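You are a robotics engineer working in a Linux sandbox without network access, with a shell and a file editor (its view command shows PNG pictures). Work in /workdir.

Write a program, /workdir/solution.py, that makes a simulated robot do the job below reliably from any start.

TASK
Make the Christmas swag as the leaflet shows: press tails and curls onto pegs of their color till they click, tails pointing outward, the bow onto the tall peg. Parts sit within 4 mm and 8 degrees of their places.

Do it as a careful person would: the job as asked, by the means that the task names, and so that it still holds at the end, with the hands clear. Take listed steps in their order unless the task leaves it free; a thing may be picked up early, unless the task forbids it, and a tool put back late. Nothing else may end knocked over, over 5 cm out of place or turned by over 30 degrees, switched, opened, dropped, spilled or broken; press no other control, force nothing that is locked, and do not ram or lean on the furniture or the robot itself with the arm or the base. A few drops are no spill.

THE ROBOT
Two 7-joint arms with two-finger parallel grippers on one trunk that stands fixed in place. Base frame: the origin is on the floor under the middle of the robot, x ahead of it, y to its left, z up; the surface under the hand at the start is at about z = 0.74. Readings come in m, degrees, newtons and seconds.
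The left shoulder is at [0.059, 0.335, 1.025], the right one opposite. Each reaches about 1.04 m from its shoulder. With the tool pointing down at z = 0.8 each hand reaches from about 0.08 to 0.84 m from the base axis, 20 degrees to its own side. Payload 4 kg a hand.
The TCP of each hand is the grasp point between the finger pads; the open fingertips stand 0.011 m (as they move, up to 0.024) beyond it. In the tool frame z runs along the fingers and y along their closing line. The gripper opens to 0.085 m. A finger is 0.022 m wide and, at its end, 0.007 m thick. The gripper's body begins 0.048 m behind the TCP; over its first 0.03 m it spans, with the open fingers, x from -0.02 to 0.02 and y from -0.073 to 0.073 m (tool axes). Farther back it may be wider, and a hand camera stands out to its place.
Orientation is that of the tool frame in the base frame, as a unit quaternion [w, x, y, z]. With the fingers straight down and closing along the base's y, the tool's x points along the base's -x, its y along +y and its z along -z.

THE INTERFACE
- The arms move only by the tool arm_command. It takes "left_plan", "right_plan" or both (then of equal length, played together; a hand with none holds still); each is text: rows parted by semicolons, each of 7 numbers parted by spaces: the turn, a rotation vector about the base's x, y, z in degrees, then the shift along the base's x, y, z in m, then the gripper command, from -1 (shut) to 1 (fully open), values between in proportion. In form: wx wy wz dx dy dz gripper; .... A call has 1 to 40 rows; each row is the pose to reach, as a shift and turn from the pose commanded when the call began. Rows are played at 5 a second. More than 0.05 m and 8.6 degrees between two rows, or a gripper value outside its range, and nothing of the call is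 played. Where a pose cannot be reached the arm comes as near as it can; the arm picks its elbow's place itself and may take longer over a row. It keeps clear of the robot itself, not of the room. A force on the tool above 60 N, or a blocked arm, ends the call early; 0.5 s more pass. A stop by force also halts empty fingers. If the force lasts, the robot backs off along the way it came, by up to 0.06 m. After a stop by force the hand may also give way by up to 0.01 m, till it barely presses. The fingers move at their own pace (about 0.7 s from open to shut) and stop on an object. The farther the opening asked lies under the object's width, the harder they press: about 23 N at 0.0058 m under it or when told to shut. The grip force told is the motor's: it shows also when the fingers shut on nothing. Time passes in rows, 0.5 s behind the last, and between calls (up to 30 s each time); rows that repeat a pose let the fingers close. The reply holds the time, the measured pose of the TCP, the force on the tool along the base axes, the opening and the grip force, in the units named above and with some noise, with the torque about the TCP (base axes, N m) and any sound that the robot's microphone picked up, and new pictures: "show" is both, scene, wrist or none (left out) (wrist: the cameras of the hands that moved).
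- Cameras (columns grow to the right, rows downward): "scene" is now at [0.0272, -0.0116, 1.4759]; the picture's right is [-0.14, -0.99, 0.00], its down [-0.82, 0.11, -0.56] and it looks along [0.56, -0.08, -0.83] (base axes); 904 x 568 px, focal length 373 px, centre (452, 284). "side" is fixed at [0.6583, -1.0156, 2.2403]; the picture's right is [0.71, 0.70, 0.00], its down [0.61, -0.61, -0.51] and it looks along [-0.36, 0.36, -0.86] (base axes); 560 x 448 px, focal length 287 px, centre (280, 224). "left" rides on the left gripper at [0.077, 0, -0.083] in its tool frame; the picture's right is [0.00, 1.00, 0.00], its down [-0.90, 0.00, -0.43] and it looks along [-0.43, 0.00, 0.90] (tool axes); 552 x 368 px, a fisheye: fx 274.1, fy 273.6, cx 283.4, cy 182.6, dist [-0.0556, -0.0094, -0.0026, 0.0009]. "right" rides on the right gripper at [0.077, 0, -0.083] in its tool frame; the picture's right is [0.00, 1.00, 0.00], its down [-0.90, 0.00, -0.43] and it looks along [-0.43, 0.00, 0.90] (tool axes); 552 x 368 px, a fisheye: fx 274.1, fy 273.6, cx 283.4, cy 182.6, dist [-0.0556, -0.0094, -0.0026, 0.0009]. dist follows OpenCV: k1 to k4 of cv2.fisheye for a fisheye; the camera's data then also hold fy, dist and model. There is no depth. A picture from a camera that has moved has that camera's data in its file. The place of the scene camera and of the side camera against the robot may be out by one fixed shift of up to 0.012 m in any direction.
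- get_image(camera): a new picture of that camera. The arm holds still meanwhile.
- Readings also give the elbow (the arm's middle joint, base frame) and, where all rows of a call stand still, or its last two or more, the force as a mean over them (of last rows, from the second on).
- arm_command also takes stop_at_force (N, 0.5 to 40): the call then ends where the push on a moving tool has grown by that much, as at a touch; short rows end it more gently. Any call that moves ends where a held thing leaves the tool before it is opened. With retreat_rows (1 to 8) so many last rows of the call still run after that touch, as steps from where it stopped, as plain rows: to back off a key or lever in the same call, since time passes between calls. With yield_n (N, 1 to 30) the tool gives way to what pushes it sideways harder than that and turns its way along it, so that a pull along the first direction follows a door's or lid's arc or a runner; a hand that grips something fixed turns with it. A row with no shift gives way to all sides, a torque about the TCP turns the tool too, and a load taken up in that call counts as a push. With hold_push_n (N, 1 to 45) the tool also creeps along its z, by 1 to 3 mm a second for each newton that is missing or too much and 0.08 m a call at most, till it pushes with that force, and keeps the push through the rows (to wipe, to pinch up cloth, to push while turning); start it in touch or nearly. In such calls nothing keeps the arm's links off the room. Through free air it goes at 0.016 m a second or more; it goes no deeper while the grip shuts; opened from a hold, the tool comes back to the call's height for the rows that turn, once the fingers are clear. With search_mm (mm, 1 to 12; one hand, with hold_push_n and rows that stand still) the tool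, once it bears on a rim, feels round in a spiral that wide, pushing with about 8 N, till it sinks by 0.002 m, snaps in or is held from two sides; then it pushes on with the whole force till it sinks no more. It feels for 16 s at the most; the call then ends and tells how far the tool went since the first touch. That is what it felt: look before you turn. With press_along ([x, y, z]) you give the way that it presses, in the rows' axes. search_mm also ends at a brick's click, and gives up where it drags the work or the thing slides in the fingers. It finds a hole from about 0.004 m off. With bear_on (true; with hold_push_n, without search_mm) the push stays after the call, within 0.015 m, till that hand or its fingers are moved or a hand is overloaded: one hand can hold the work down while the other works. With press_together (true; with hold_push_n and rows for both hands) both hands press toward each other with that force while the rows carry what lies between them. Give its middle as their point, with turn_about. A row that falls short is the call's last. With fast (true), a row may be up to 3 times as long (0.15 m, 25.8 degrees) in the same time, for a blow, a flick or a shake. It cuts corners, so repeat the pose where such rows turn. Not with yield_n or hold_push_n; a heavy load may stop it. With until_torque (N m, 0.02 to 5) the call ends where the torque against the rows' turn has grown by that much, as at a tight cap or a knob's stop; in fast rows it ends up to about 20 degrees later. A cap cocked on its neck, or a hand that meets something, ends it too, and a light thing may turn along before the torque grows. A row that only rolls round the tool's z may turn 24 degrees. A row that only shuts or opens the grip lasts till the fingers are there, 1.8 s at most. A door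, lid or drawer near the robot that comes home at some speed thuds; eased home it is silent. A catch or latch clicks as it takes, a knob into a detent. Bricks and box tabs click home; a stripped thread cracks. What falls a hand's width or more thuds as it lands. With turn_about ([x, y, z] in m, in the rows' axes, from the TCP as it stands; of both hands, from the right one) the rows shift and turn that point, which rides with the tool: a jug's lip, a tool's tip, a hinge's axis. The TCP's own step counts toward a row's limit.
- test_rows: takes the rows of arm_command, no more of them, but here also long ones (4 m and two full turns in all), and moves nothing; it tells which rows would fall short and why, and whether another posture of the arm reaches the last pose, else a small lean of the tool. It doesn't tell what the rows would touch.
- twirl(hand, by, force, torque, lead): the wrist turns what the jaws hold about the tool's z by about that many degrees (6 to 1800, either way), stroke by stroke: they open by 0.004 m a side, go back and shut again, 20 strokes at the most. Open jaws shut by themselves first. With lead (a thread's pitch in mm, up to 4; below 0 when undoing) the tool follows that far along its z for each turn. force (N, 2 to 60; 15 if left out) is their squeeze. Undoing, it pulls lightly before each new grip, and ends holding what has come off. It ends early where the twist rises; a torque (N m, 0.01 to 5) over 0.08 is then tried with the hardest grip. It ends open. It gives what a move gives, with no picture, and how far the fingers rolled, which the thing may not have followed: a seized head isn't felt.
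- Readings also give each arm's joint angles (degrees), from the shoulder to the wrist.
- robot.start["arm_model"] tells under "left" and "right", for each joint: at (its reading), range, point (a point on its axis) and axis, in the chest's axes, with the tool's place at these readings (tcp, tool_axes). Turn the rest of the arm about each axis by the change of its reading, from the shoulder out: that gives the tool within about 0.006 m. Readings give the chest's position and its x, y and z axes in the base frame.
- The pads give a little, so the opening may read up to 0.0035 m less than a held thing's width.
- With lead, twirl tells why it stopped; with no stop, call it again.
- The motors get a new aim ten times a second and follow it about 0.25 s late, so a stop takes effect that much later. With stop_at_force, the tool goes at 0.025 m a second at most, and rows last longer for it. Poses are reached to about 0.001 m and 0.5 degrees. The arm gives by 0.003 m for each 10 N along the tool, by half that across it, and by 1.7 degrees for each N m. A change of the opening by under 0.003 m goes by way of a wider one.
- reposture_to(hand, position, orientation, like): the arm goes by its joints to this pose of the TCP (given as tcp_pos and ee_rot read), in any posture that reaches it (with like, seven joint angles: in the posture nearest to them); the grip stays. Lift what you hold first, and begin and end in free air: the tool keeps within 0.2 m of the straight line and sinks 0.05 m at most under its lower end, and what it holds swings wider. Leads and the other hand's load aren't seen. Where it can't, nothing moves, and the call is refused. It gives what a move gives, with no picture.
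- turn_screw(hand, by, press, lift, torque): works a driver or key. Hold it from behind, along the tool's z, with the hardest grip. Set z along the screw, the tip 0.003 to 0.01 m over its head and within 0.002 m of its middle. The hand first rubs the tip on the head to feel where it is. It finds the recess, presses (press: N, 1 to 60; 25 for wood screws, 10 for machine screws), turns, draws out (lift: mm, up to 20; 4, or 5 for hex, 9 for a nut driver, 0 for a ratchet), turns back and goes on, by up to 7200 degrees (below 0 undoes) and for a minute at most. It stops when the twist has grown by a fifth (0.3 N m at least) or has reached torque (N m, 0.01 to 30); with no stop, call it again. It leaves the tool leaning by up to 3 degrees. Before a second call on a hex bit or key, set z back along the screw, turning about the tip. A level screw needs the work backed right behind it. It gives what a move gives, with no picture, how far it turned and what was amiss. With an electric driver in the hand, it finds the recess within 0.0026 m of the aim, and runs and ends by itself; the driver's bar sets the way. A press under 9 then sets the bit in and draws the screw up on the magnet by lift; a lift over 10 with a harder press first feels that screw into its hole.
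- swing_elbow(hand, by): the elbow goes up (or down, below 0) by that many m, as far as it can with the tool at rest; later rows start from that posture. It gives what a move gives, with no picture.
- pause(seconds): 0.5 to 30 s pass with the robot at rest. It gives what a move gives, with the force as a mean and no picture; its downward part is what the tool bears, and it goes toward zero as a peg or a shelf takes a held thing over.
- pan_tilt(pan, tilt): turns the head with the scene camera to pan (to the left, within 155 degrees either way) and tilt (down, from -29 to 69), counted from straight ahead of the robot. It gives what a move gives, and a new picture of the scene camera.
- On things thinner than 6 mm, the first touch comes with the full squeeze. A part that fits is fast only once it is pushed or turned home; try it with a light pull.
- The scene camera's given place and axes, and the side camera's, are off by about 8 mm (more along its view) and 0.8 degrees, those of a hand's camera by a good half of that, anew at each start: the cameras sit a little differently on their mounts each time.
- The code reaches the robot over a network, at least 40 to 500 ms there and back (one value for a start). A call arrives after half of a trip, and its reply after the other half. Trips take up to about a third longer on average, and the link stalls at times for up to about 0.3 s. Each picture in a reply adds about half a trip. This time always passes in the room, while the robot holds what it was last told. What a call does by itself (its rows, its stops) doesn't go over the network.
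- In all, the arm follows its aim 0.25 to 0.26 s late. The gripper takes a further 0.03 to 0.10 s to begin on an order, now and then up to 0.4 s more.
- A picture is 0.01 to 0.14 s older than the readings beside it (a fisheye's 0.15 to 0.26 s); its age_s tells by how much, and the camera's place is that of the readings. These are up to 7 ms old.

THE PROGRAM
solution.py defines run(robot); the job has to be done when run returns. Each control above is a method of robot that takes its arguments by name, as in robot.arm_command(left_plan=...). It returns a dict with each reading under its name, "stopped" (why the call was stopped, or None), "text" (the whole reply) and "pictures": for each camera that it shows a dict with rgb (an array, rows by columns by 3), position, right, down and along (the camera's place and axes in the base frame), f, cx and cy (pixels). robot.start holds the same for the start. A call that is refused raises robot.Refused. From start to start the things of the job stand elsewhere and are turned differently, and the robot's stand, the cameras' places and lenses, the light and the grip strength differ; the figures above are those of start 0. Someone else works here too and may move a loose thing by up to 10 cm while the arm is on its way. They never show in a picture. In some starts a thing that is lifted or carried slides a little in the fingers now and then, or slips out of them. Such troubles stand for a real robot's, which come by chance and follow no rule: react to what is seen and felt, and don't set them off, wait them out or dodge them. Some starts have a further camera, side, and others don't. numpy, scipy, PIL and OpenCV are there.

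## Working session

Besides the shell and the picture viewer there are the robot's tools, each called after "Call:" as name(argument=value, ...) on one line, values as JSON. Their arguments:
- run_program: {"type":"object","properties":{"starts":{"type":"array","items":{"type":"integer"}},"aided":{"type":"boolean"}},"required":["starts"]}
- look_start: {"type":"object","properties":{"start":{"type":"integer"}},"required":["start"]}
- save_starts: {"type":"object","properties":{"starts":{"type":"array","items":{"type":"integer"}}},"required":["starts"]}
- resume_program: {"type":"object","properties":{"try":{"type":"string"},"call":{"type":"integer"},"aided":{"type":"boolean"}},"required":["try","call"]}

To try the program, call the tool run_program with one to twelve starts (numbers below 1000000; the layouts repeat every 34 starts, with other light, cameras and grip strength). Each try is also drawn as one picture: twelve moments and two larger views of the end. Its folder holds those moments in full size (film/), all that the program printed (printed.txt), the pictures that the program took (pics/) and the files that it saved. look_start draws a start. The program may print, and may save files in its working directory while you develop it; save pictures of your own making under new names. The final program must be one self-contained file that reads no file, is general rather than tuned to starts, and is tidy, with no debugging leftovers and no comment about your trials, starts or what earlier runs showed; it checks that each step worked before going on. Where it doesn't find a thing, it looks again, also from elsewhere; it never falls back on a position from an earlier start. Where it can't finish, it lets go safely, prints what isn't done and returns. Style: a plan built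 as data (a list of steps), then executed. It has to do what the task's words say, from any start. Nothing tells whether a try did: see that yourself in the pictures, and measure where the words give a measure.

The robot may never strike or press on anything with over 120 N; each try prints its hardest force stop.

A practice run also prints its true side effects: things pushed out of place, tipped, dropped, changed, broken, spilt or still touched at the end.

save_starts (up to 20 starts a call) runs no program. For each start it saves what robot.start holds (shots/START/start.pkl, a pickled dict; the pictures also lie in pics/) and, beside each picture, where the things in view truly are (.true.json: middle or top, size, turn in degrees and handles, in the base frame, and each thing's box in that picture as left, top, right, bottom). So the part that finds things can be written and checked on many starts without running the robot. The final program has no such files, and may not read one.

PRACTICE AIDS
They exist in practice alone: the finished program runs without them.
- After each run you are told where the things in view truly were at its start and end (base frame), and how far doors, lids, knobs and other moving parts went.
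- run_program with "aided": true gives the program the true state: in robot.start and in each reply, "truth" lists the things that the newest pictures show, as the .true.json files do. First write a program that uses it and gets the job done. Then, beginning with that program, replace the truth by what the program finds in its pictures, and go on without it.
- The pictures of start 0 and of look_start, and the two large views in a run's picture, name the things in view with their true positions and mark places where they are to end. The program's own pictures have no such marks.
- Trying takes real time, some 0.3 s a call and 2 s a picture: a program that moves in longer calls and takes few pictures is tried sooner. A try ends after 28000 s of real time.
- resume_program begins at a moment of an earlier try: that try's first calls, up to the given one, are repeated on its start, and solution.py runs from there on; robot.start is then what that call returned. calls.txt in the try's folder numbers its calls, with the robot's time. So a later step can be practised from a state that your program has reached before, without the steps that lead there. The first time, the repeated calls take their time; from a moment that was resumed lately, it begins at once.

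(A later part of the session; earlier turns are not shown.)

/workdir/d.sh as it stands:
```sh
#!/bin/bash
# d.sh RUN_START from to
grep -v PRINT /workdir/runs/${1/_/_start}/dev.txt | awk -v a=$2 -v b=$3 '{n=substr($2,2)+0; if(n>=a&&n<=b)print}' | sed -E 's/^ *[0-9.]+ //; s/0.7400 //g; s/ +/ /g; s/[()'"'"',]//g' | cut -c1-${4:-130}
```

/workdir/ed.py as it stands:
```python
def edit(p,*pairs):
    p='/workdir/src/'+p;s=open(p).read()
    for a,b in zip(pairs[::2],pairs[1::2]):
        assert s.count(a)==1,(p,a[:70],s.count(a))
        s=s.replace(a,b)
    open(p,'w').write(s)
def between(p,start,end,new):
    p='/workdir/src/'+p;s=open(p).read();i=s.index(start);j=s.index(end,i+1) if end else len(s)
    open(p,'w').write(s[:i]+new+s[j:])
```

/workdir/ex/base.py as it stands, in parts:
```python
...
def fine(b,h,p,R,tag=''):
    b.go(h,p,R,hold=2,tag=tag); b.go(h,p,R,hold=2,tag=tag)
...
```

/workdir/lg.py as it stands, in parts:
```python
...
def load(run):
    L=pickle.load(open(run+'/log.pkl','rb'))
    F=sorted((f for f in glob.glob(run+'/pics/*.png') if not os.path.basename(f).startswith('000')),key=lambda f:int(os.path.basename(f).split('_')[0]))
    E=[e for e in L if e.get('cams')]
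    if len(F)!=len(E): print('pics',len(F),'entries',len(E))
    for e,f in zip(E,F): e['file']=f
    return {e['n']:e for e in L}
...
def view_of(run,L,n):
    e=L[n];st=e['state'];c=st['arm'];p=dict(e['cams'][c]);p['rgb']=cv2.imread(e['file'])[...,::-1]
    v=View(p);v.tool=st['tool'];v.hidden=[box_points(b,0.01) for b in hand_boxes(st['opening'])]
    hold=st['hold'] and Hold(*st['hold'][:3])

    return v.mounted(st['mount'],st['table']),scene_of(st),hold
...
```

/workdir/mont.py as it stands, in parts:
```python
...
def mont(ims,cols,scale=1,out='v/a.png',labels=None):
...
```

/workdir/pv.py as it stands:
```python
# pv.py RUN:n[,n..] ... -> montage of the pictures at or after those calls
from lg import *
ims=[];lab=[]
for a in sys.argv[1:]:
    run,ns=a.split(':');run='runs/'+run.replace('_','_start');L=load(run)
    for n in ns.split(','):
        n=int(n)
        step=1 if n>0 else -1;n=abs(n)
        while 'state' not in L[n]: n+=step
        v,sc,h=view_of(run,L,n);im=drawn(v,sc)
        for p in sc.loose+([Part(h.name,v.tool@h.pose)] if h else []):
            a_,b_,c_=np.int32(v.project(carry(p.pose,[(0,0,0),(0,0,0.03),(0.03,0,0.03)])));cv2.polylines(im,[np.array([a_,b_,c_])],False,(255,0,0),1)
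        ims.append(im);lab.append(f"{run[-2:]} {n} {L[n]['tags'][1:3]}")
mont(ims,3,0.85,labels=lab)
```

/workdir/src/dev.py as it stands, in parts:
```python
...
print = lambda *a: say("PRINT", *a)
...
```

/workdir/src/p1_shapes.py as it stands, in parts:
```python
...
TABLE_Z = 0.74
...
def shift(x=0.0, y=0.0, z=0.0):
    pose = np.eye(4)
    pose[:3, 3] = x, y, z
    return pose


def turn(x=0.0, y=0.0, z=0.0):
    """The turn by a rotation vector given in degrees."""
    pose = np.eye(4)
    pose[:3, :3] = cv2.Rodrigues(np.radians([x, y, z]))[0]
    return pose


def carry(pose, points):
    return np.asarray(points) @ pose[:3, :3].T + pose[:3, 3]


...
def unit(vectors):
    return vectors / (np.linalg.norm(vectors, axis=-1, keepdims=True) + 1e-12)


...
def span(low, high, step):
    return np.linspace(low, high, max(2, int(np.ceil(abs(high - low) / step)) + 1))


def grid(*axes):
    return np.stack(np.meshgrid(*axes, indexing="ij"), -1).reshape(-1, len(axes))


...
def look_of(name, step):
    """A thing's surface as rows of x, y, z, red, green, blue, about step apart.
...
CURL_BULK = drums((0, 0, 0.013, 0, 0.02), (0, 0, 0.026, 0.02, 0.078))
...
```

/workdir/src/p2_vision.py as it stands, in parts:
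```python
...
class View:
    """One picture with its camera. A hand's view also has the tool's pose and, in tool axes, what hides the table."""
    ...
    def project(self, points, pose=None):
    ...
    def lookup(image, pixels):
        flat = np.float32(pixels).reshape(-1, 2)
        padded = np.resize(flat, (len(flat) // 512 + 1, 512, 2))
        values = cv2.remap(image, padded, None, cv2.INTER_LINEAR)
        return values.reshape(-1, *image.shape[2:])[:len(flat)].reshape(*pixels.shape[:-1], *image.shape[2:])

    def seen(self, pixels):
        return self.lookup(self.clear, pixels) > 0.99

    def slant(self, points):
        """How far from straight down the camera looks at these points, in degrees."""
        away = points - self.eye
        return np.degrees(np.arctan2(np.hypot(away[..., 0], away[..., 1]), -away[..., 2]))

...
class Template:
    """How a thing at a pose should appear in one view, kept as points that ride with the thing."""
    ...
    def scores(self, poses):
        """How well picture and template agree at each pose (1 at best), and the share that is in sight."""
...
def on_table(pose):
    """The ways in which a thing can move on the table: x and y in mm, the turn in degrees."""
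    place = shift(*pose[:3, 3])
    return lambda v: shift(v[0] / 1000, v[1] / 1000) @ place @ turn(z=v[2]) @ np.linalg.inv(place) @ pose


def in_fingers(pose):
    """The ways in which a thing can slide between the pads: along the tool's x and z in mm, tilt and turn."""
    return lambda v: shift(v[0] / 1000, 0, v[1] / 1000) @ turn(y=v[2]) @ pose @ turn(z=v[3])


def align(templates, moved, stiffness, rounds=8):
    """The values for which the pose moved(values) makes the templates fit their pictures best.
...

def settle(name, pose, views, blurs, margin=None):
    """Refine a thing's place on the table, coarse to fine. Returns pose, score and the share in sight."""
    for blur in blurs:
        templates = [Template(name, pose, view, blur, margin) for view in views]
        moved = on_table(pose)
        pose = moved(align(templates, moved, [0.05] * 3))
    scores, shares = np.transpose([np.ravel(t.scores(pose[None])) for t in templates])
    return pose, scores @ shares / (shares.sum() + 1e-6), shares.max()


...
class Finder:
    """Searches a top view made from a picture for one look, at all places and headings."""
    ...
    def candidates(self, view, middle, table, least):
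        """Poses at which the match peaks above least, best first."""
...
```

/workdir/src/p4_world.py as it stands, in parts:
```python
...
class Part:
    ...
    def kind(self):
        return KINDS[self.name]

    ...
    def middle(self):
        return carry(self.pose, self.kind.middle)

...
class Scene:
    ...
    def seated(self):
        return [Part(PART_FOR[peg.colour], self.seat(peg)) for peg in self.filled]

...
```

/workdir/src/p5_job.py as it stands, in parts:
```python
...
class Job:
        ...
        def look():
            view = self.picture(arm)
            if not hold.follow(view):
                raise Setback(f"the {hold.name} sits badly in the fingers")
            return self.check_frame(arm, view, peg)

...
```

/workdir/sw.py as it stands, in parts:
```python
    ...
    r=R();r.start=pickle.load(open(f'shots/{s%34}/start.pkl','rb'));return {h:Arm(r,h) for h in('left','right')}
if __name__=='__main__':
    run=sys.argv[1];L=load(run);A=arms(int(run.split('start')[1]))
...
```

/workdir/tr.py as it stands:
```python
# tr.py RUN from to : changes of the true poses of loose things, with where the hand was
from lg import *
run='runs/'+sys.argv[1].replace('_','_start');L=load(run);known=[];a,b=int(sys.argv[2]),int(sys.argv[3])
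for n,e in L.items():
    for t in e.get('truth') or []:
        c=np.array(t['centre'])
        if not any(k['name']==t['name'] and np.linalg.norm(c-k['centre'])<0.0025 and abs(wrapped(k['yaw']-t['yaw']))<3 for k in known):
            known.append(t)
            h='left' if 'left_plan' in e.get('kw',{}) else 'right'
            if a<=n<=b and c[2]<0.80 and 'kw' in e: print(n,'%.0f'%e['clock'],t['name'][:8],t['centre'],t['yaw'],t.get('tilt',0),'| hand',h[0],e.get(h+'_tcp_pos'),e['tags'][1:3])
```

View /workdir/v/a.png

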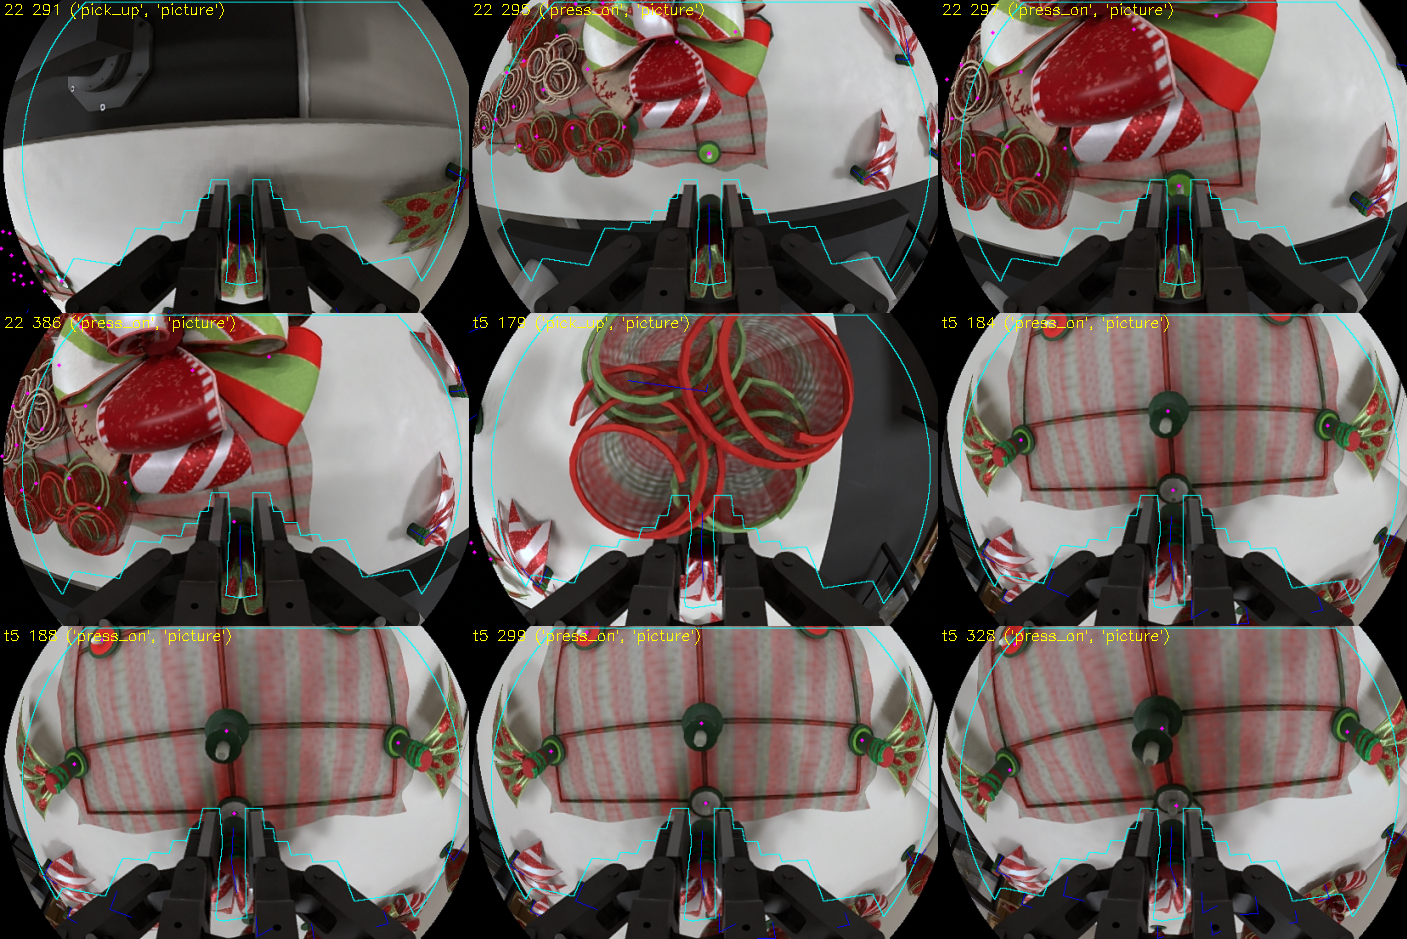

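```bash
cd /workdir; ./d.sh 013_7 100 190 | grep -v frame | head -50; python3 pv.py 013_7:169,171,173 013_10:181,183,185 013_1:76 013_22:222 013_10:166
```

```text
#100 !! arm_command None thud []
#100 dropped jute curl [0.66904654 0.22710414 0.74 ]
#102 view jute curl
#104 view jute curl
#106 view jute curl
#106 STEP drop
#106 choose 6 right 0.6924 -0.3275 y7.3 t0 sc0.83 cost0.0 twist [173. 217.] lean -0.0 -0.0 skew 0 
#109 choose 1 right 0.6934 -0.3279 y8.5 t0 sc0.84 cost0.0 twist [172. 217.] lean -0.0 -0.0 skew 0 
#116 held w0.0522 0.0018 -0.0000 0.0004 y-0.1 t0
#117 !! arm_command stopped in row 16 right hand: the held thing left the tool; the commanded pose is now the measured one thud []
#117 SETBACK the red curl slipped out of the fingers
#117 STEP drop
#119 choose 3 left 0.6495 0.4618 y66.1 t0 sc0.87 cost0.1 twist [144. 229.] lean -0.0 -0.0 skew 0 
#123 choose 1 left 0.6498 0.4612 y155.4 t0 sc0.87 cost0.1 twist [143. 229.] lean -0.0 -0.0 skew 0 
#130 held w0.0520 0.0006 0.0000 0.0007 y-0.1 t0
#132 !! arm_command None thud []
#132 dropped jute curl [0.44120435 0.19567269 0.74 ]
#134 view jute curl
#136 view jute curl
#138 view jute curl
#138 STEP drop
#138 choose 5 right 0.6095 -0.4839 y90.8 t0 sc0.83 cost0.0 twist [164. 217.] lean -0.0 -0.0 skew 0 
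#141 choose 1 right 0.6095 -0.4842 y91.1 t0 sc0.83 cost0.0 twist [164. 217.] lean 0.0 -0.0 skew 0 
#148 held w0.0520 -0.0000 -0.0019 -0.0009 y0.0 t0
#150 dropped red curl [ 0.62806145 -0.06120164 0.74 ]
#152 view red curl
#154 view red curl
#156 view red curl
#156 STEP drop
#156 choose 1 right 0.8500 -0.2172 y-165.8 t0 sc0.88 cost2.2 twist [173. 131.] lean 20.0 20.0 skew 0 
#158 choose 1 right 0.8496 -0.2172 y-165.6 t0 sc0.91 cost2.2 twist [173. 131.] lean 20.0 20.0 skew 0 
#165 held w0.0299 -0.0032 0.0000 0.0014 y-0.7 t0
#167 dropped bow [0.49142167 0.05117971 0.74 ]
#169 view bow
#171 view bow
#173 view bow
#173 STEP drop
#173 choose 4 right 0.3608 -0.5195 y91.5 t0 sc0.94 cost0.5 twist [236. 109.] lean -0.0 -0.0 skew 0 
#175 choose 1 right 0.3606 -0.5194 y91.6 t0 sc0.95 cost0.5 twist [236. 109.] lean -0.0 -0.0 skew 0 
#182 held w0.0158 -0.0009 0.0000 -0.0004 y2.8 t3
#182 SETBACK no free way for the right hand
```

View /workdir/v/a.png

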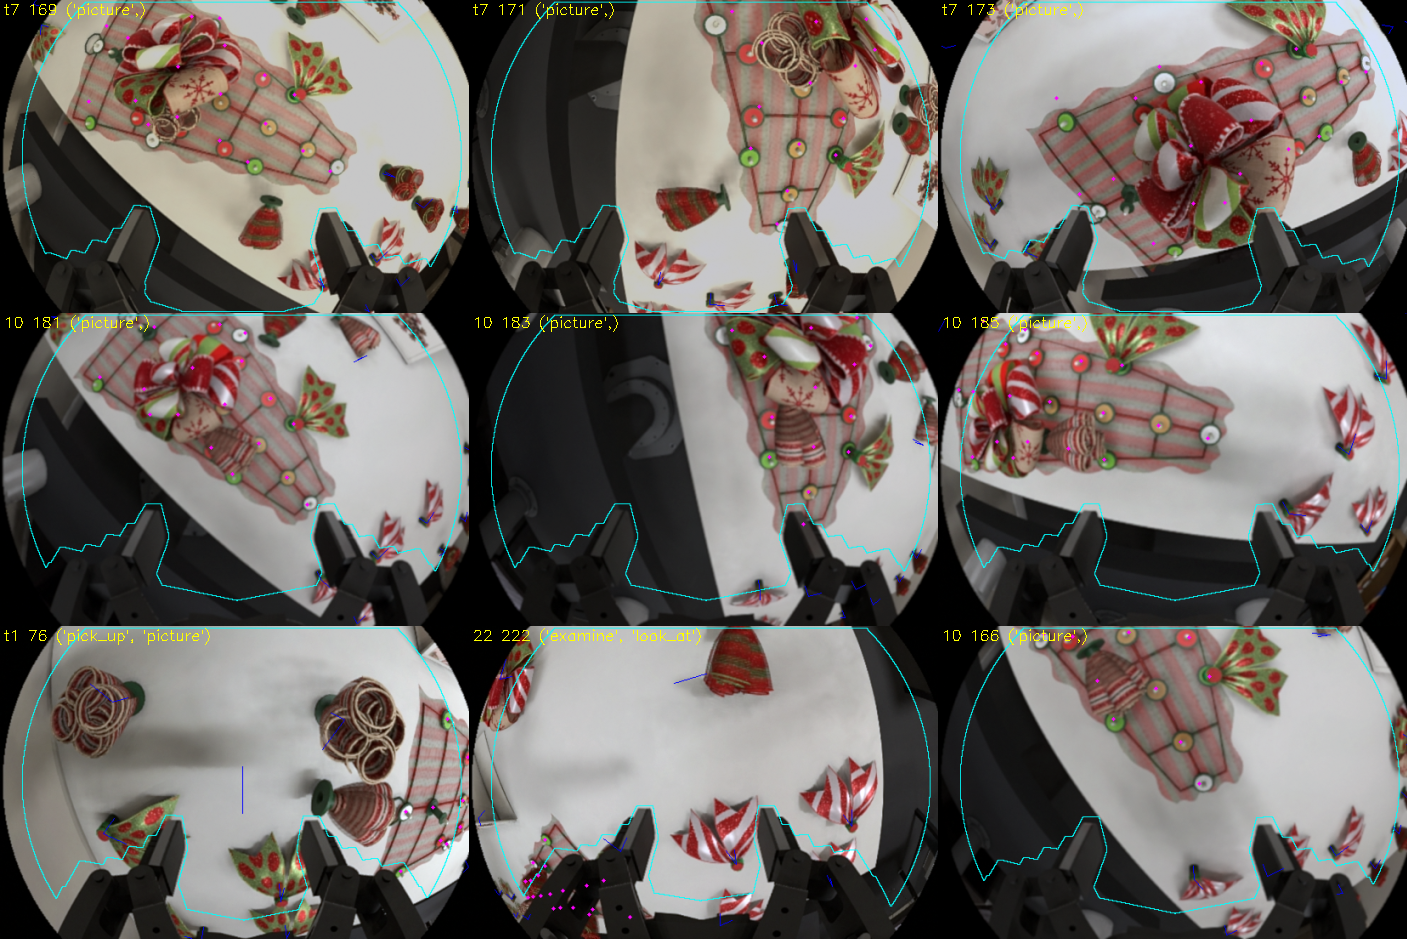

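```bash
cd /workdir && cat > ly.py <<'E'
# list sightings of disturbed parts in truth
from lg import *
import glob
out=[]
for run in sorted(glob.glob('runs/01[2-9]_start*')):
    L=load(run)
    for n,e in L.items():
        if 'state' not in e or e['state']['hold']: continue
        for t in e.get('truth') or []:
            if t.get('tilt',0)>12 and t['centre'][2]<0.83:
                st=e['state'];cam=e['cams'][st['arm']];d=np.array(t['centre'])-cam['position']
                sl=np.degrees(np.arctan2(np.hypot(*d[:2]),-d[2]))
                if sl<40: out.append((run,n,t,sl,np.linalg.norm(d)))
pickle.dump(out,open('dist.pkl','wb'))
from itertools import groupby
G={}
for run,n,t,sl,d in out: G.setdefault((run[5:],t['name'][:9],tuple(np.round(t['centre'],2)),round(t['tilt']/5)*5),[]).append(n)
for k,v in G.items(): print(k[0],k[1],*k[2],k[3],v[:9],len(v))
print(out[0][2])
E
python3 ly.py
```

```text
pics 143 entries 142
012_start1 dotted ri 0.39 0.56 0.77 20 [342, 345, 347, 349, 357, 426, 428, 430, 440] 24
012_start1 dotted ri 0.25 0.6 0.75 170 [440, 442, 518, 567, 668, 740, 747, 749, 825] 22
012_start1 dotted ri 0.4 0.59 0.77 20 [747, 749, 751, 825, 827, 829, 831] 7
012_start1 dotted ri 0.4 0.59 0.78 25 [835] 1
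012_start22 dotted ri 0.73 0.48 0.75 170 [416, 557, 559, 561, 563, 565, 581, 583, 585] 51
013_start0 striped r 0.52 -0.36 0.78 90 [402, 404, 406, 420, 449, 467, 469, 475, 477] 12
013_start1 jute curl 0.5 0.36 0.76 90 [79, 82, 85, 88, 91, 94, 97, 100, 103] 28
013_start10 jute curl 0.66 0.05 0.76 90 [109, 111, 146, 150] 4
013_start10 red mesh  0.48 0.48 0.02 90 [127, 129, 131, 135, 138, 141, 146, 148, 150] 23
013_start10 jute curl 0.4 0.06 0.77 90 [146, 150, 164, 166] 4
013_start10 jute curl 0.68 0.05 0.76 90 [164, 181] 2
013_start10 jute curl 0.4 0.05 0.77 80 [181, 183, 185] 3
013_start13 striped r 0.45 -0.32 0.78 55 [320, 322, 324, 327, 329, 396, 398, 413, 415] 11
013_start3 jute curl 0.83 0.41 0.76 90 [126, 129, 132, 134, 142, 165, 167] 7
013_start7 red mesh  0.68 0.08 0.76 90 [152, 154, 169, 173] 4
{'name': 'dotted ribbon tails', 'centre': [0.393, 0.559, 0.768], 'size': [0.102, 0.127, 0.034], 'yaw': 72.0, 'tilt': 22, 'foot_top_z': [0.722, 0.815]}
```

```bash
cd /workdir && ./d.sh 013_10 0 190 | grep -E "dropped|table|SETB|!!"; python3 tr.py 013_10 100 190 | cut -c1-110; ./d.sh 013_7 0 190 | grep -E "table"; python3 tr.py 013_7 95 190 | cut -c1-110
```

```text
#6 STEP find the table the leaflet and the frame
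#28 STEP measure the table
#30 table [ 0.28 -0.61088525 0.98 0.77911475] leaflet 0.7815 0.1457 y-3.3 t0
#107 !! arm_command None thud []
#107 dropped jute curl [0.65212645 0.1986453 0.74 ]
#125 !! arm_command None thud thud thud thud []
#125 dropped red curl [ 0.28685712 -0.02846331 0.74 ]
#144 !! arm_command None thud []
#144 dropped jute curl [0.42259712 0.21335202 0.74 ]
#162 dropped red curl [ 0.55438633 -0.07566633 0.74 ]
#179 !! arm_command None thud []
#179 dropped bow [0.44294439 0.06174071 0.74 ]
103 325 jute cur [0.669, 0.565, 0.779] -111.0 0 | hand l [0.6677, 0.5659, 0.813] ()
107 334 jute cur [0.657, 0.048, 0.765] -173.0 90 | hand l [0.6501, 0.2171, 0.9271] ()
123 379 red mesh [0.56, -0.192, 0.798] 70.0 1 | hand r [0.5602, -0.1926, 0.8337] ()
125 384 red mesh [0.319, 0.331, 0.039] 73.0 53 | hand r [0.2855, -0.0443, 0.9282] ()
126 387 red mesh [0.485, 0.481, 0.025] 47.0 90 | hand r [0.2752, -0.0628, 0.9994] ('travel',)
144 435 jute cur [0.405, 0.056, 0.771] 3.0 90 | hand l [0.4236, 0.2341, 0.9266] ()
162 484 jute cur [0.687, 0.05, 0.766] -175.0 90 | hand r [0.5557, -0.0951, 0.9255] ()
163 487 jute cur [0.684, 0.05, 0.765] -175.0 90 | hand r [0.5078, -0.1031, 0.9813] ('travel',)
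179 528 jute cur [0.405, 0.053, 0.77] 13.0 82 | hand r [0.4445, 0.0404, 0.9709] ()
#6 STEP find the table the leaflet and the frame
#28 STEP measure the table
#30 table [ 0.28 -0.61 0.98 0.78] leaflet 0.7384 0.1616 y2.4 t0
98 292 jute cur [0.684, 0.561, 0.799] -150.0 0 | hand l [0.6852, 0.5593, 0.8319] ()
100 297 jute cur [0.666, 0.128, 0.779] -99.0 0 | hand l [0.6681, 0.2463, 0.9257] ()
130 365 jute cur [0.649, 0.462, 0.799] -24.0 1 | hand l [0.65, 0.4608, 0.8311] ()
132 370 jute cur [0.434, 0.107, 0.786] -19.0 6 | hand l [0.4405, 0.2154, 0.9258] ()
133 372 jute cur [0.437, 0.104, 0.784] -20.0 0 | hand l [0.4294, 0.223, 0.9973] ('travel',)
148 408 red mesh [0.611, -0.484, 0.798] 92.0 0 | hand r [0.6095, -0.4845, 0.8321] ()
150 414 red mesh [0.682, 0.081, 0.765] 87.0 90 | hand r [0.6274, -0.082, 0.9289] ()
182 487 striped  [0.359, -0.477, 0.778] 92.0 0 | hand r [0.3609, -0.5276, 0.7942] ()
```

```bash
cd /workdir && cat > ly2.py <<'E'
from lg import *
D=pickle.load(open('dist.pkl','rb'));Ls={}
ims=[];lab=[]
want=[('013_start1',79),('013_start1',100),('013_start10',109),('013_start10',146),('013_start3',129),('013_start7',152),('013_start7',154),('013_start10',183)]
for run,n,t,sl,d in D:
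    if (run[5:],n) in want and t['centre'][2]>0.7 and 'curl' in t['name']:
        L=Ls.setdefault(run,None) or load(run);Ls[run]=L
        v,sc,h=view_of(run,L,n)
        c=np.array(t['centre'])
        g=grid(span(0.06,-0.06,0.0003),span(0.06,-0.06,0.0003),[0])+c
        N=len(span(0.06,-0.06,0.0003))
        im=np.clip(v.lookup(v.rgb,v.project(g)).reshape(N,N,3)*230,0,255).astype(np.uint8)[...,::-1].copy()
        for k in range(0,N,33): im[k,:8]=im[:8,k]=(255,0,0)
        ims.append(im);lab.append(f"{run[-2:]} {n} s{sl:.0f} d{d:.2f} y{t['yaw']:.0f}")
        print(t)
mont(ims,4,0.85,labels=lab)
E
python3 ly2.py
```

```text
{'name': 'jute curl bundle', 'centre': [0.501, 0.357, 0.765], 'size': [0.052, 0.052, 0.078], 'yaw': -17.0, 'tilt': 90, 'foot_top_z': [0.733, 0.797]}
{'name': 'jute curl bundle', 'centre': [0.501, 0.357, 0.765], 'size': [0.052, 0.052, 0.078], 'yaw': -17.0, 'tilt': 90, 'foot_top_z': [0.733, 0.797]}
{'name': 'jute curl bundle', 'centre': [0.657, 0.047, 0.765], 'size': [0.052, 0.052, 0.078], 'yaw': -173.0, 'tilt': 90, 'foot_top_z': [0.733, 0.797]}
{'name': 'jute curl bundle', 'centre': [0.657, 0.047, 0.765], 'size': [0.052, 0.052, 0.078], 'yaw': -173.0, 'tilt': 90, 'foot_top_z': [0.733, 0.797]}
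{'name': 'jute curl bundle', 'centre': [0.405, 0.056, 0.771], 'size': [0.052, 0.052, 0.078], 'yaw': 3.0, 'tilt': 90, 'foot_top_z': [0.739, 0.802]}
{'name': 'jute curl bundle', 'centre': [0.405, 0.053, 0.77], 'size': [0.052, 0.052, 0.078], 'yaw': 13.0, 'tilt': 82, 'foot_top_z': [0.733, 0.807]}
pics 143 entries 142
{'name': 'jute curl bundle', 'centre': [0.833, 0.412, 0.765], 'size': [0.052, 0.052, 0.078], 'yaw': -123.0, 'tilt': 90, 'foot_top_z': [0.733, 0.797]}
{'name': 'red mesh curl bundle', 'centre': [0.682, 0.08, 0.765], 'size': [0.052, 0.052, 0.078], 'yaw': 87.0, 'tilt': 90, 'foot_top_z': [0.733, 0.797]}
{'name': 'red mesh curl bundle', 'centre': [0.682, 0.08, 0.765], 'size': [0.052, 0.052, 0.078], 'yaw': 87.0, 'tilt': 90, 'foot_top_z': [0.733, 0.797]}
```

View /workdir/v/a.png

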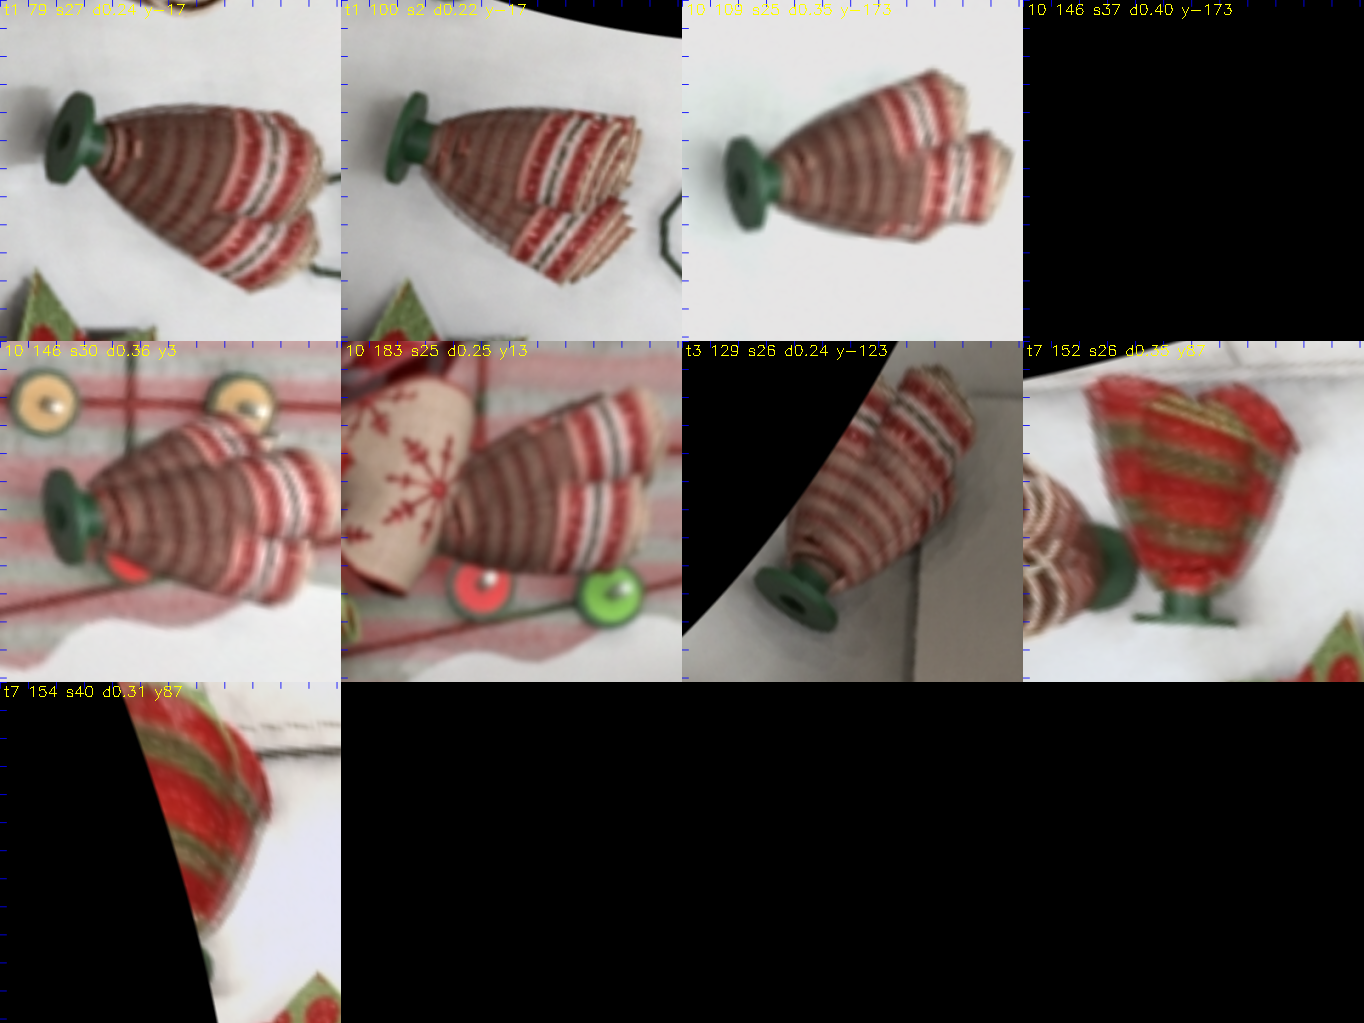

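```bash
cd /workdir && cat > cm.py <<'E'
# curl model fit on upright curls seen at a slant
from lg import *
import glob,random
random.seed(1)
S={'jute curl':[],'red curl':[]}
for run in ('runs/013_start1','runs/013_start10','runs/013_start7','runs/013_start22','runs/013_start0','runs/013_start5','runs/013_start13'):
    L=load(run);ns=[n for n,e in L.items() if 'state' in e and not e['state']['hold'] and n>30];random.shuffle(ns);c={k:0 for k in S}
    for n in ns[:60]:
        e=L[n];v=None
        for t in e['truth']:
            if 'curl' in t['name'] and t.get('tilt',0)<1 and abs(t['centre'][2]-0.779)<0.002:
                name='jute curl' if 'jute' in t['name'] else 'red curl'
                cam=e['cams'][e['state']['arm']];d=np.array(t['centre'])-cam['position'];sl=np.degrees(np.arctan2(np.hypot(*d[:2]),-d[2]))
                if np.linalg.norm(d)>0.26 or c[name]>=8: continue
                if v is None: v,sc,h=view_of(run,L,n)
                P=shift(*t['centre'][:2],TABLE_Z)@turn(z=t['yaw'])
                pts=carry(P,CURL_BULK[::50]*[1.4,1.4,1])
                if not v.seen(v.project(pts)).all(): continue
                others=[p for p in sc.loose+sc.seated() if np.linalg.norm(p.middle[:2]-P[:2,3])>0.02]
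                px=v.project(carry(P,(0,0,0.04)))
                if min(np.linalg.norm(v.project(p.middle)-px)*np.linalg.norm(d)/274-p.kind.radius for p in others)<0.04: continue
                v.blurred={};S[name].append((v,P,sl));c[name]+=1
for k in S: print(k,len(S[k]),sorted(int(s[2]) for s in S[k]))
pickle.dump({k:[(v.__dict__,P,sl) for v,P,sl in S[k]] for k in S},open('curls.pkl','wb'))
E
python3 cm.py; ls -la curls.pkl
```

```text
jute curl 24 [0, 0, 0, 0, 0, 0, 0, 0, 0, 1, 8, 18, 18, 18, 23, 26, 27, 27, 30, 31, 32, 33, 33, 38]
red curl 6 [0, 1, 1, 7, 21, 31]
-rw-r--r-- 1 agent agent 148828699 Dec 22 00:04 curls.pkl
```

```bash
cd /workdir && sed -i 's/for n in ns\[:60\]/for n in ns/; s/if np.linalg.norm(d)>0.26 or c\[name\]>=8: continue/if np.linalg.norm(d)>0.3 or c[name,sl>12,sl>35]>=(2 if sl>12 else 1): continue/; s/c={k:0 for k in S}/c=Counter()/; s/c\[name\]+=1/c[name,sl>12,sl>35]+=1/' cm.py && sed -i "s/'runs\/013_start13')/'runs\/013_start13','runs\/012_start1','runs\/012_start5','runs\/012_start22')/" cm.py && python3 cm.py && cat > cm2.py <<'E'
from lg import *
def V(d):
    v=View.__new__(View);v.__dict__=d;return v
S={k:[(V(d),P,sl) for d,P,sl in x] for k,x in pickle.load(open('curls.pkl','rb')).items()}
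def crop(v,P,look=None,half=0.055,px=0.0004):
    c=carry(P,(0,0,0.04));z=unit(c-v.eye);up=P[:3,2];x=unit(np.cross(z,up));y=np.cross(z,x)
    a=span(-half,half,px);g=c+a[None,:,None]*x+a[:,None,None]*y
    im=np.clip(v.lookup(v.rgb,v.project(g))*230,0,255).astype(np.uint8)[...,::-1].copy()
    if look is None: return im
    Q=carry(P,look[:,:3])-v.eye;d=Q@z;o=np.argsort(-d);s=np.linalg.norm(c-v.eye)/d
    uv=np.int32(np.round((np.c_[Q@y*s,Q@x*s]+half)/(a[1]-a[0]))).clip(0,len(a)-2)[o]
    syn=np.full_like(im,230);dep=np.full(im.shape[:2],9.0)
    for dx in(0,1):
        for dy in (0,1):
            t=np.full(im.shape[:2],-1);t[uv[:,0]+dx,uv[:,1]+dy]=o;m=(t>=0)&(d[t]<dep);dep[m]=d[t][m];syn[m]=np.clip(look[t[m],3:][:,::-1]*230,0,255)
    return np.vstack([im,syn])
if __name__=='__main__':
    ims=[];lab=[]
    for k in S:
        x=sorted(S[k],key=lambda s:-s[2])
        for v,P,sl in x[:4]+[x[len(x)//2],x[-1]]:
            ims.append(crop(v,P,look_of(k,0.0007)));lab.append('%d'%sl)
    mont(ims,6,0.85,labels=lab)
E
python3 cm2.py
```

```text
jute curl 35 [0, 0, 0, 1, 5, 8, 10, 14, 15, 15, 18, 23, 25, 27, 27, 29, 29, 30, 31, 32, 32, 32, 33, 36, 36, 36, 37, 38, 38, 39, 39, 39, 42, 44, 47]
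red curl 19 [0, 1, 7, 7, 13, 21, 21, 23, 28, 28, 30, 31, 32, 36, 36, 36, 37, 37, 38]
```

View /workdir/v/a.png

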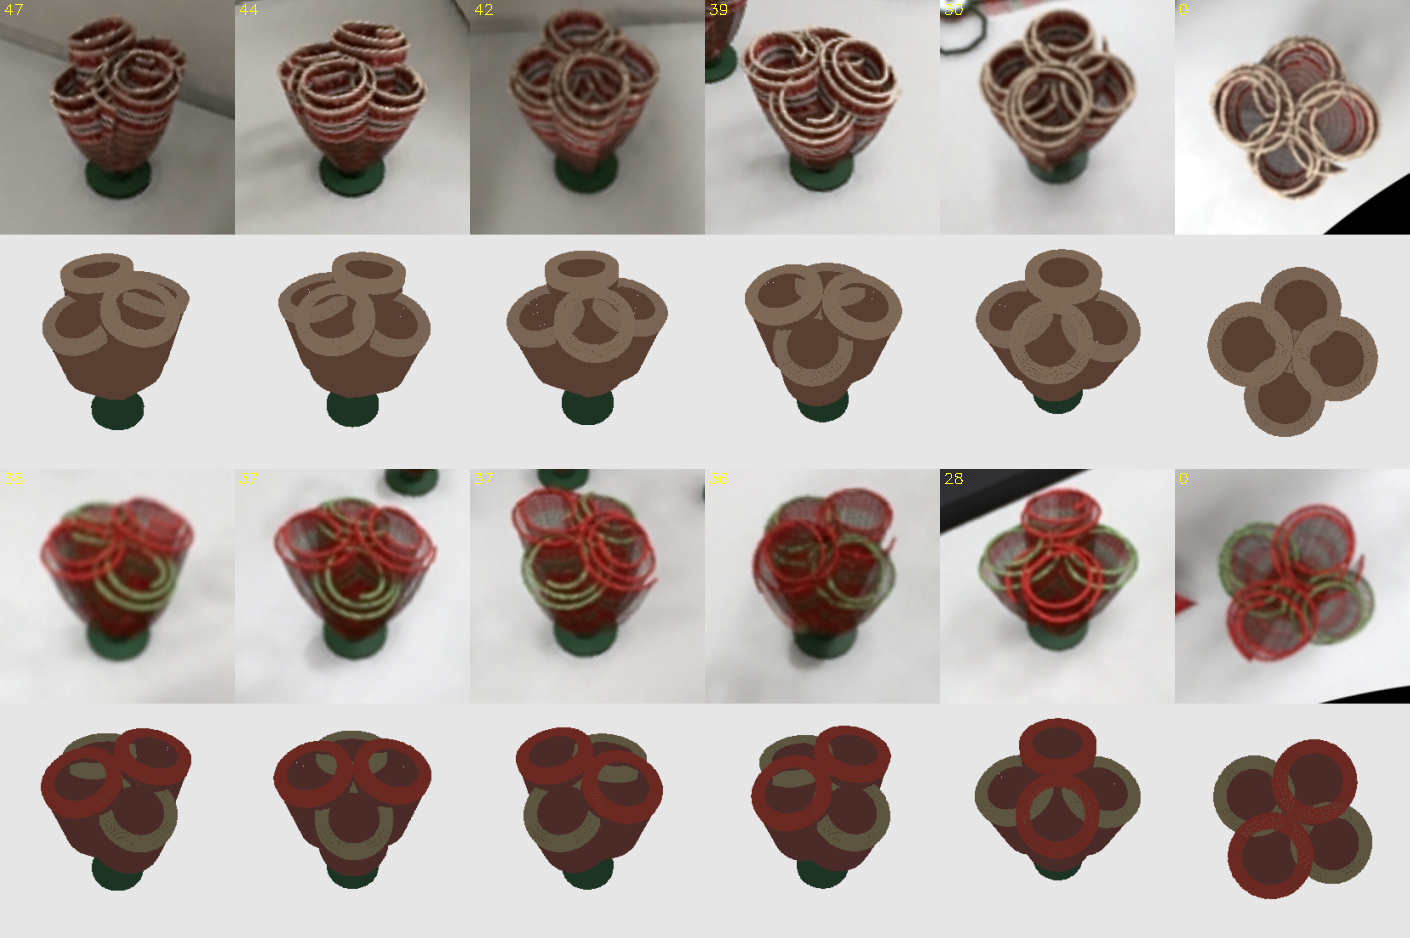

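```bash
cd /workdir && python3 - <<'E'
from ed import *
edit('p2_vision.py','''def in_fingers(pose):''','''def in_space(pose):
    """All the ways in which a thing can move: shifts in mm, and turns in degrees about a point inside it."""
    place = shift(*carry(pose, (0.01, 0, 0.035)))
    return lambda v: shift(*v[:3] / 1000) @ place @ turn(*v[3:]) @ np.linalg.inv(place) @ pose


def in_fingers(pose):''',
'''def settle(name, pose, views, blurs, margin=None):
    """Refine a thing's place on the table, coarse to fine. Returns pose, score and the share in sight."""''',
'''def settle(name, pose, views, blurs, margin=None, free=False):
    """Refine a thing's pose, on the table or free in space, coarse to fine. Returns pose, score and share in sight."""''',
'''        moved = on_table(pose)
        pose = moved(align(templates, moved, [0.05] * 3))
    scores''','''        moved = in_space(pose) if free else on_table(pose)
        pose = moved(align(templates, moved, [0.05] * (6 if free else 3)))
    scores''')
E
cat > cm3.py <<'E'
from cm2 import *
import lg,t3
D=pickle.load(open('dist.pkl','rb'));Ls={}
want=[('013_start1',79),('013_start1',100),('013_start10',109),('013_start7',152),('013_start7',171),('013_start7',169),('013_start7',173),('013_start10',166),('013_start10',183),('013_start22',222),('013_start10',164),('013_start10',181)]
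LY={'jute curl':[],'red curl':[]}
for run,n in want:
    L=Ls.get(run) or load('runs/'+run);Ls[run]=L
    v,sc,h=view_of('runs/'+run,L,n)
    ts=[t for t in L[n]['truth'] if 'curl' in t['name'] and t.get('tilt',0)>85 and t['centre'][2]>0.7]
    C=[('jute curl' if 'jute' in t['name'] else 'red curl',np.array(t['centre'])) for t in ts]
    f=Finder('red curl',shift(z=0.026)@turn(y=90)@shift(z=-0.039))
    C+=[('red curl',carry(p,(0,0,0.039))) for p in f.candidates(v,v.eye,sc.table,0.55) if all(np.linalg.norm(carry(p,(0,0,0.039))-c)>0.04 for _,c in C) and all(np.linalg.norm((carry(p,(0,0,0.039))-q.middle)[:2])>0.04 for q in sc.loose)]
    for name,c in C:
        if not v.seen(v.project(c+grid([-.03,.03],[-.03,.03],[0]))).all(): continue
        ps=[shift(*c)@turn(z=a)@turn(y=90)@turn(z=r)@shift(z=-0.039) for a in range(0,360,30) for r in (0,45,90,135)]
        sc_=[Template(name,p,v,0.004).scores(p[None])[0][0] for p in ps]
        fits=[settle(name,ps[i],[v],(0.004,0.002)) for i in np.argsort(sc_)[-4:]]
        P,s,sh=max(fits,key=lambda f:f[1]);print(run,n,name,round(s,2),round(sh,2),(carry(P,(0,0,0.039))-c).round(4),int(v.slant(c)))
        v.blurred={};LY[name].append((v.__dict__,P,v.slant(c)))
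pickle.dump(LY,open('lying.pkl','wb'))
ims=[crop(V(d),P,look_of(k,0.0007)) for k in LY for d,P,sl in LY[k]]
mont(ims,8,0.62,labels=[str(i) for i in range(len(ims))])
E
python3 cm3.py
```

```text
013_start1 79 jute curl 0.81 1.0 [0.0016 0.0011 0.    ] 27
013_start1 79 red curl 0.35 1.0 [-0.0019 -0.002   0.    ] 26
013_start1 100 jute curl 0.78 1.0 [-0.0001  0.0023  0.    ] 2
013_start1 100 red curl 0.27 1.0 [0.0002 0.001  0.    ] 45
013_start1 100 red curl 0.29 1.0 [-0.0016  0.0023  0.    ] 46
013_start10 109 jute curl 0.8 1.0 [0.0013 0.0023 0.    ] 25
013_start10 109 red curl 0.34 1.0 [0.0024 0.0008 0.    ] 32
013_start10 109 red curl 0.34 1.0 [0.0005 0.0012 0.    ] 33
013_start10 109 red curl 0.27 1.0 [ 0.001  -0.0001  0.    ] 38
013_start7 152 red curl 0.61 1.0 [-0.0021 -0.0011  0.    ] 26
013_start7 152 red curl 0.65 1.0 [-0.009   0.0032  0.    ] 39
013_start7 152 red curl 0.75 1.0 [-0.015  -0.0034  0.    ] 36
013_start7 152 red curl 0.49 1.0 [-0.0037 -0.0059  0.    ] 34
013_start7 152 red curl 0.36 1.0 [-0.0007 -0.0027  0.    ] 36
013_start7 152 red curl 0.41 1.0 [-0.0006 -0.0069  0.    ] 46
013_start7 152 red curl 0.35 1.0 [-0.0011 -0.0001  0.    ] 41
013_start7 152 red curl 0.34 1.0 [ 0.0026 -0.0011  0.    ] 17
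013_start7 152 red curl 0.35 1.0 [-0.0002 -0.0036  0.    ] 10
013_start7 152 red curl 0.34 1.0 [0.0022 0.0007 0.    ] 40
013_start7 152 red curl 0.27 1.0 [-0.0014 -0.0016  0.    ] 12
013_start7 152 red curl 0.38 1.0 [-0.0073  0.0017  0.    ] 42
013_start7 152 red curl 0.22 1.0 [-0.0015  0.0013  0.    ] 21
013_start7 152 red curl 0.0 1.0 [0.0042 0.0387 0.    ] 40
013_start7 152 red curl 0.33 1.0 [ 0.0047 -0.0072  0.    ] 41
013_start7 171 red curl 0.72 0.9 [-0.0025 -0.0012  0.    ] 53
013_start7 171 red curl 0.68 1.0 [-0.0008  0.0001  0.    ] 37
013_start7 171 red curl 0.43 0.95 [0.0046 0.0078 0.    ] 44
013_start7 171 red curl 0.32 1.0 [-0.0046  0.0008  0.    ] 34
013_start7 171 red curl 0.31 1.0 [-0.0014 -0.0001  0.    ] 45
013_start7 171 red curl 0.34 1.0 [-0.0037  0.0006  0.    ] 47
013_start7 171 red curl 0.28 1.0 [-0.0012  0.0011  0.    ] 36
013_start7 169 red curl 0.67 1.0 [0.0024 0.0037 0.    ] 30
013_start7 169 red curl 0.41 1.0 [ 0.0021 -0.001   0.    ] 17
013_start7 169 red curl 0.4 1.0 [-0.0019 -0.0025  0.    ] 19
013_start7 169 red curl 0.31 1.0 [0.0066 0.0011 0.    ] 20
013_start7 169 red curl 0.33 1.0 [-0.0012  0.0029  0.    ] 16
013_start7 169 red curl 0.45 1.0 [0.0006 0.0017 0.    ] 32
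013_start7 169 red curl 0.38 1.0 [ 0.0045 -0.0039  0.    ] 30
013_start7 169 red curl 0.33 1.0 [-0.0005  0.001   0.    ] 20
013_start7 169 red curl 0.4 1.0 [-0.0012 -0.0005  0.    ] 31
013_start7 169 red curl 0.29 1.0 [-0.0037  0.0019  0.    ] 23
013_start7 169 red curl 0.33 1.0 [0.0002 0.0021 0.    ] 23
013_start7 169 red curl 0.23 1.0 [ 0.0011 -0.0058  0.    ] 0
013_start7 173 red curl 0.64 1.0 [-0.0043 -0.0105  0.    ] 54
013_start7 173 red curl 0.76 1.0 [-0.0019 -0.004   0.    ] 52
013_start7 173 red curl 0.49 1.0 [0.0004 0.0027 0.    ] 36
013_start7 173 red curl 0.37 1.0 [ 0.0107 -0.004   0.    ] 29
013_start7 173 red curl 0.41 1.0 [ 0.0017 -0.002   0.    ] 35
013_start7 173 red curl 0.31 1.0 [0.0031 0.0015 0.    ] 28
013_start7 173 red curl 0.23 0.97 [ 0.003  -0.0015  0.    ] 46
013_start7 173 red curl 0.35 1.0 [-0.0063 -0.0022  0.    ] 32
013_start7 173 red curl 0.31 1.0 [ 0.0045 -0.0046  0.    ] 45
013_start7 173 red curl 0.34 0.93 [ 0.0013 -0.0023  0.    ] 40
013_start7 173 red curl 0.36 1.0 [ 0.0022 -0.0036  0.    ] 13
013_start7 173 red curl 0.34 1.0 [0.0036 0.004  0.    ] 17
013_start7 173 red curl 0.32 1.0 [-0.005  -0.0069  0.    ] 19
013_start7 173 red curl 0.35 1.0 [0.0027 0.003  0.    ] 29
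013_start7 173 red curl 0.23 0.92 [ 0.0045 -0.0031  0.    ] 32
013_start7 173 red curl 0.17 1.0 [0.0028 0.0011 0.    ] 26
013_start7 173 red curl 0.29 1.0 [0.0017 0.0031 0.    ] 36
013_start10 166 jute curl 0.46 1.0 [-0.0005  0.0023  0.    ] 17
013_start10 166 red curl 0.29 1.0 [-0.0017 -0.0044  0.    ] 20
013_start10 166 red curl 0.29 1.0 [0.0001 0.0034 0.    ] 20
013_start10 166 red curl 0.33 1.0 [-0.005   0.0057  0.    ] 25
013_start10 166 red curl 0.32 1.0 [-0.0009  0.0062  0.    ] 20
013_start10 183 red curl 0.49 1.0 [-0.002  -0.0017  0.    ] 21
013_start10 183 red curl 0.43 1.0 [-0.0027 -0.0047  0.    ] 25
013_start10 183 red curl 0.37 1.0 [-0.0001  0.0023  0.    ] 13
013_start10 183 red curl 0.33 1.0 [-0.003   0.0015  0.    ] 8
013_start10 183 red curl 0.32 1.0 [-0.0044 -0.0002  0.    ] 45
013_start10 183 red curl 0.33 1.0 [-0.0011  0.002   0.    ] 46
013_start10 183 red curl 0.45 1.0 [-0.003  -0.0089  0.    ] 35
013_start10 183 red curl 0.41 1.0 [-0.0038 -0.0031  0.    ] 31
013_start10 183 red curl 0.32 1.0 [0.0048 0.0147 0.    ] 29
013_start10 183 red curl 0.83 0.46 [0.0309 0.0194 0.    ] 44
013_start22 222 red curl 0.54 1.0 [0.0015 0.0044 0.    ] 9
013_start22 222 red curl 0.34 1.0 [0.0044 0.0002 0.    ] 40
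013_start10 164 jute curl 0.44 1.0 [0.0026 0.0017 0.    ] 33
013_start10 164 red curl 0.7 1.0 [0.0048 0.0028 0.    ] 33
013_start10 164 red curl 0.37 1.0 [-0.0098 -0.0056  0.    ] 40
013_start10 164 red curl 0.39 1.0 [ 0.0028 -0.007   0.    ] 38
013_start10 164 red curl 0.33 1.0 [-0.0005 -0.0057  0.    ] 9
013_start10 164 red curl 0.32 1.0 [-0.0004 -0.0007  0.    ] 16
013_start10 164 red curl 0.39 1.0 [ 0.0002 -0.0051  0.    ] 36
013_start10 164 red curl 0.27 1.0 [-0.0029  0.      0.    ] 16
013_start10 164 red curl 0.33 1.0 [0.0034 0.0061 0.    ] 38
013_start10 164 red curl 0.26 1.0 [0.     0.0065 0.    ] 21
013_start10 164 red curl 0.31 1.0 [ 0.0038 -0.0098  0.    ] 17
013_start10 181 red curl 0.4 1.0 [0.0003 0.0008 0.    ] 10
013_start10 181 red curl 0.46 1.0 [-0.0014  0.0029  0.    ] 11
013_start10 181 red curl 0.38 1.0 [0.0005 0.0008 0.    ] 5
013_start10 181 red curl 0.32 1.0 [ 0.001  -0.0001  0.    ] 17
013_start10 181 red curl 0.35 1.0 [-0.0008  0.0029  0.    ] 20
013_start10 181 red curl 0.41 1.0 [-0.0038  0.0001  0.    ] 24
013_start10 181 red curl 0.39 1.0 [0.0005 0.0051 0.    ] 24
013_start10 181 red curl 0.33 1.0 [-0.0004 -0.0001  0.    ] 22
013_start10 181 red curl 0.43 1.0 [ 0.0047 -0.0085  0.    ] 17
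013_start10 181 red curl 0.33 1.0 [-0.0059  0.0092  0.    ] 13
013_start10 181 red curl 0.35 1.0 [-0.0007 -0.0005  0.    ] 15
013_start10 181 red curl 0.24 0.99 [-0.0033 -0.001   0.    ] 24
013_start10 181 red curl 0.28 1.0 [-0.0053  0.0028  0.    ] 20
```

View /workdir/v/a.png

```text
read_image /workdir/v/a.png failed: ret.returncode=1, ret.stderr=b'convert: the picture is 1368x4446 pixels; each side may be at most 4096\n'
```

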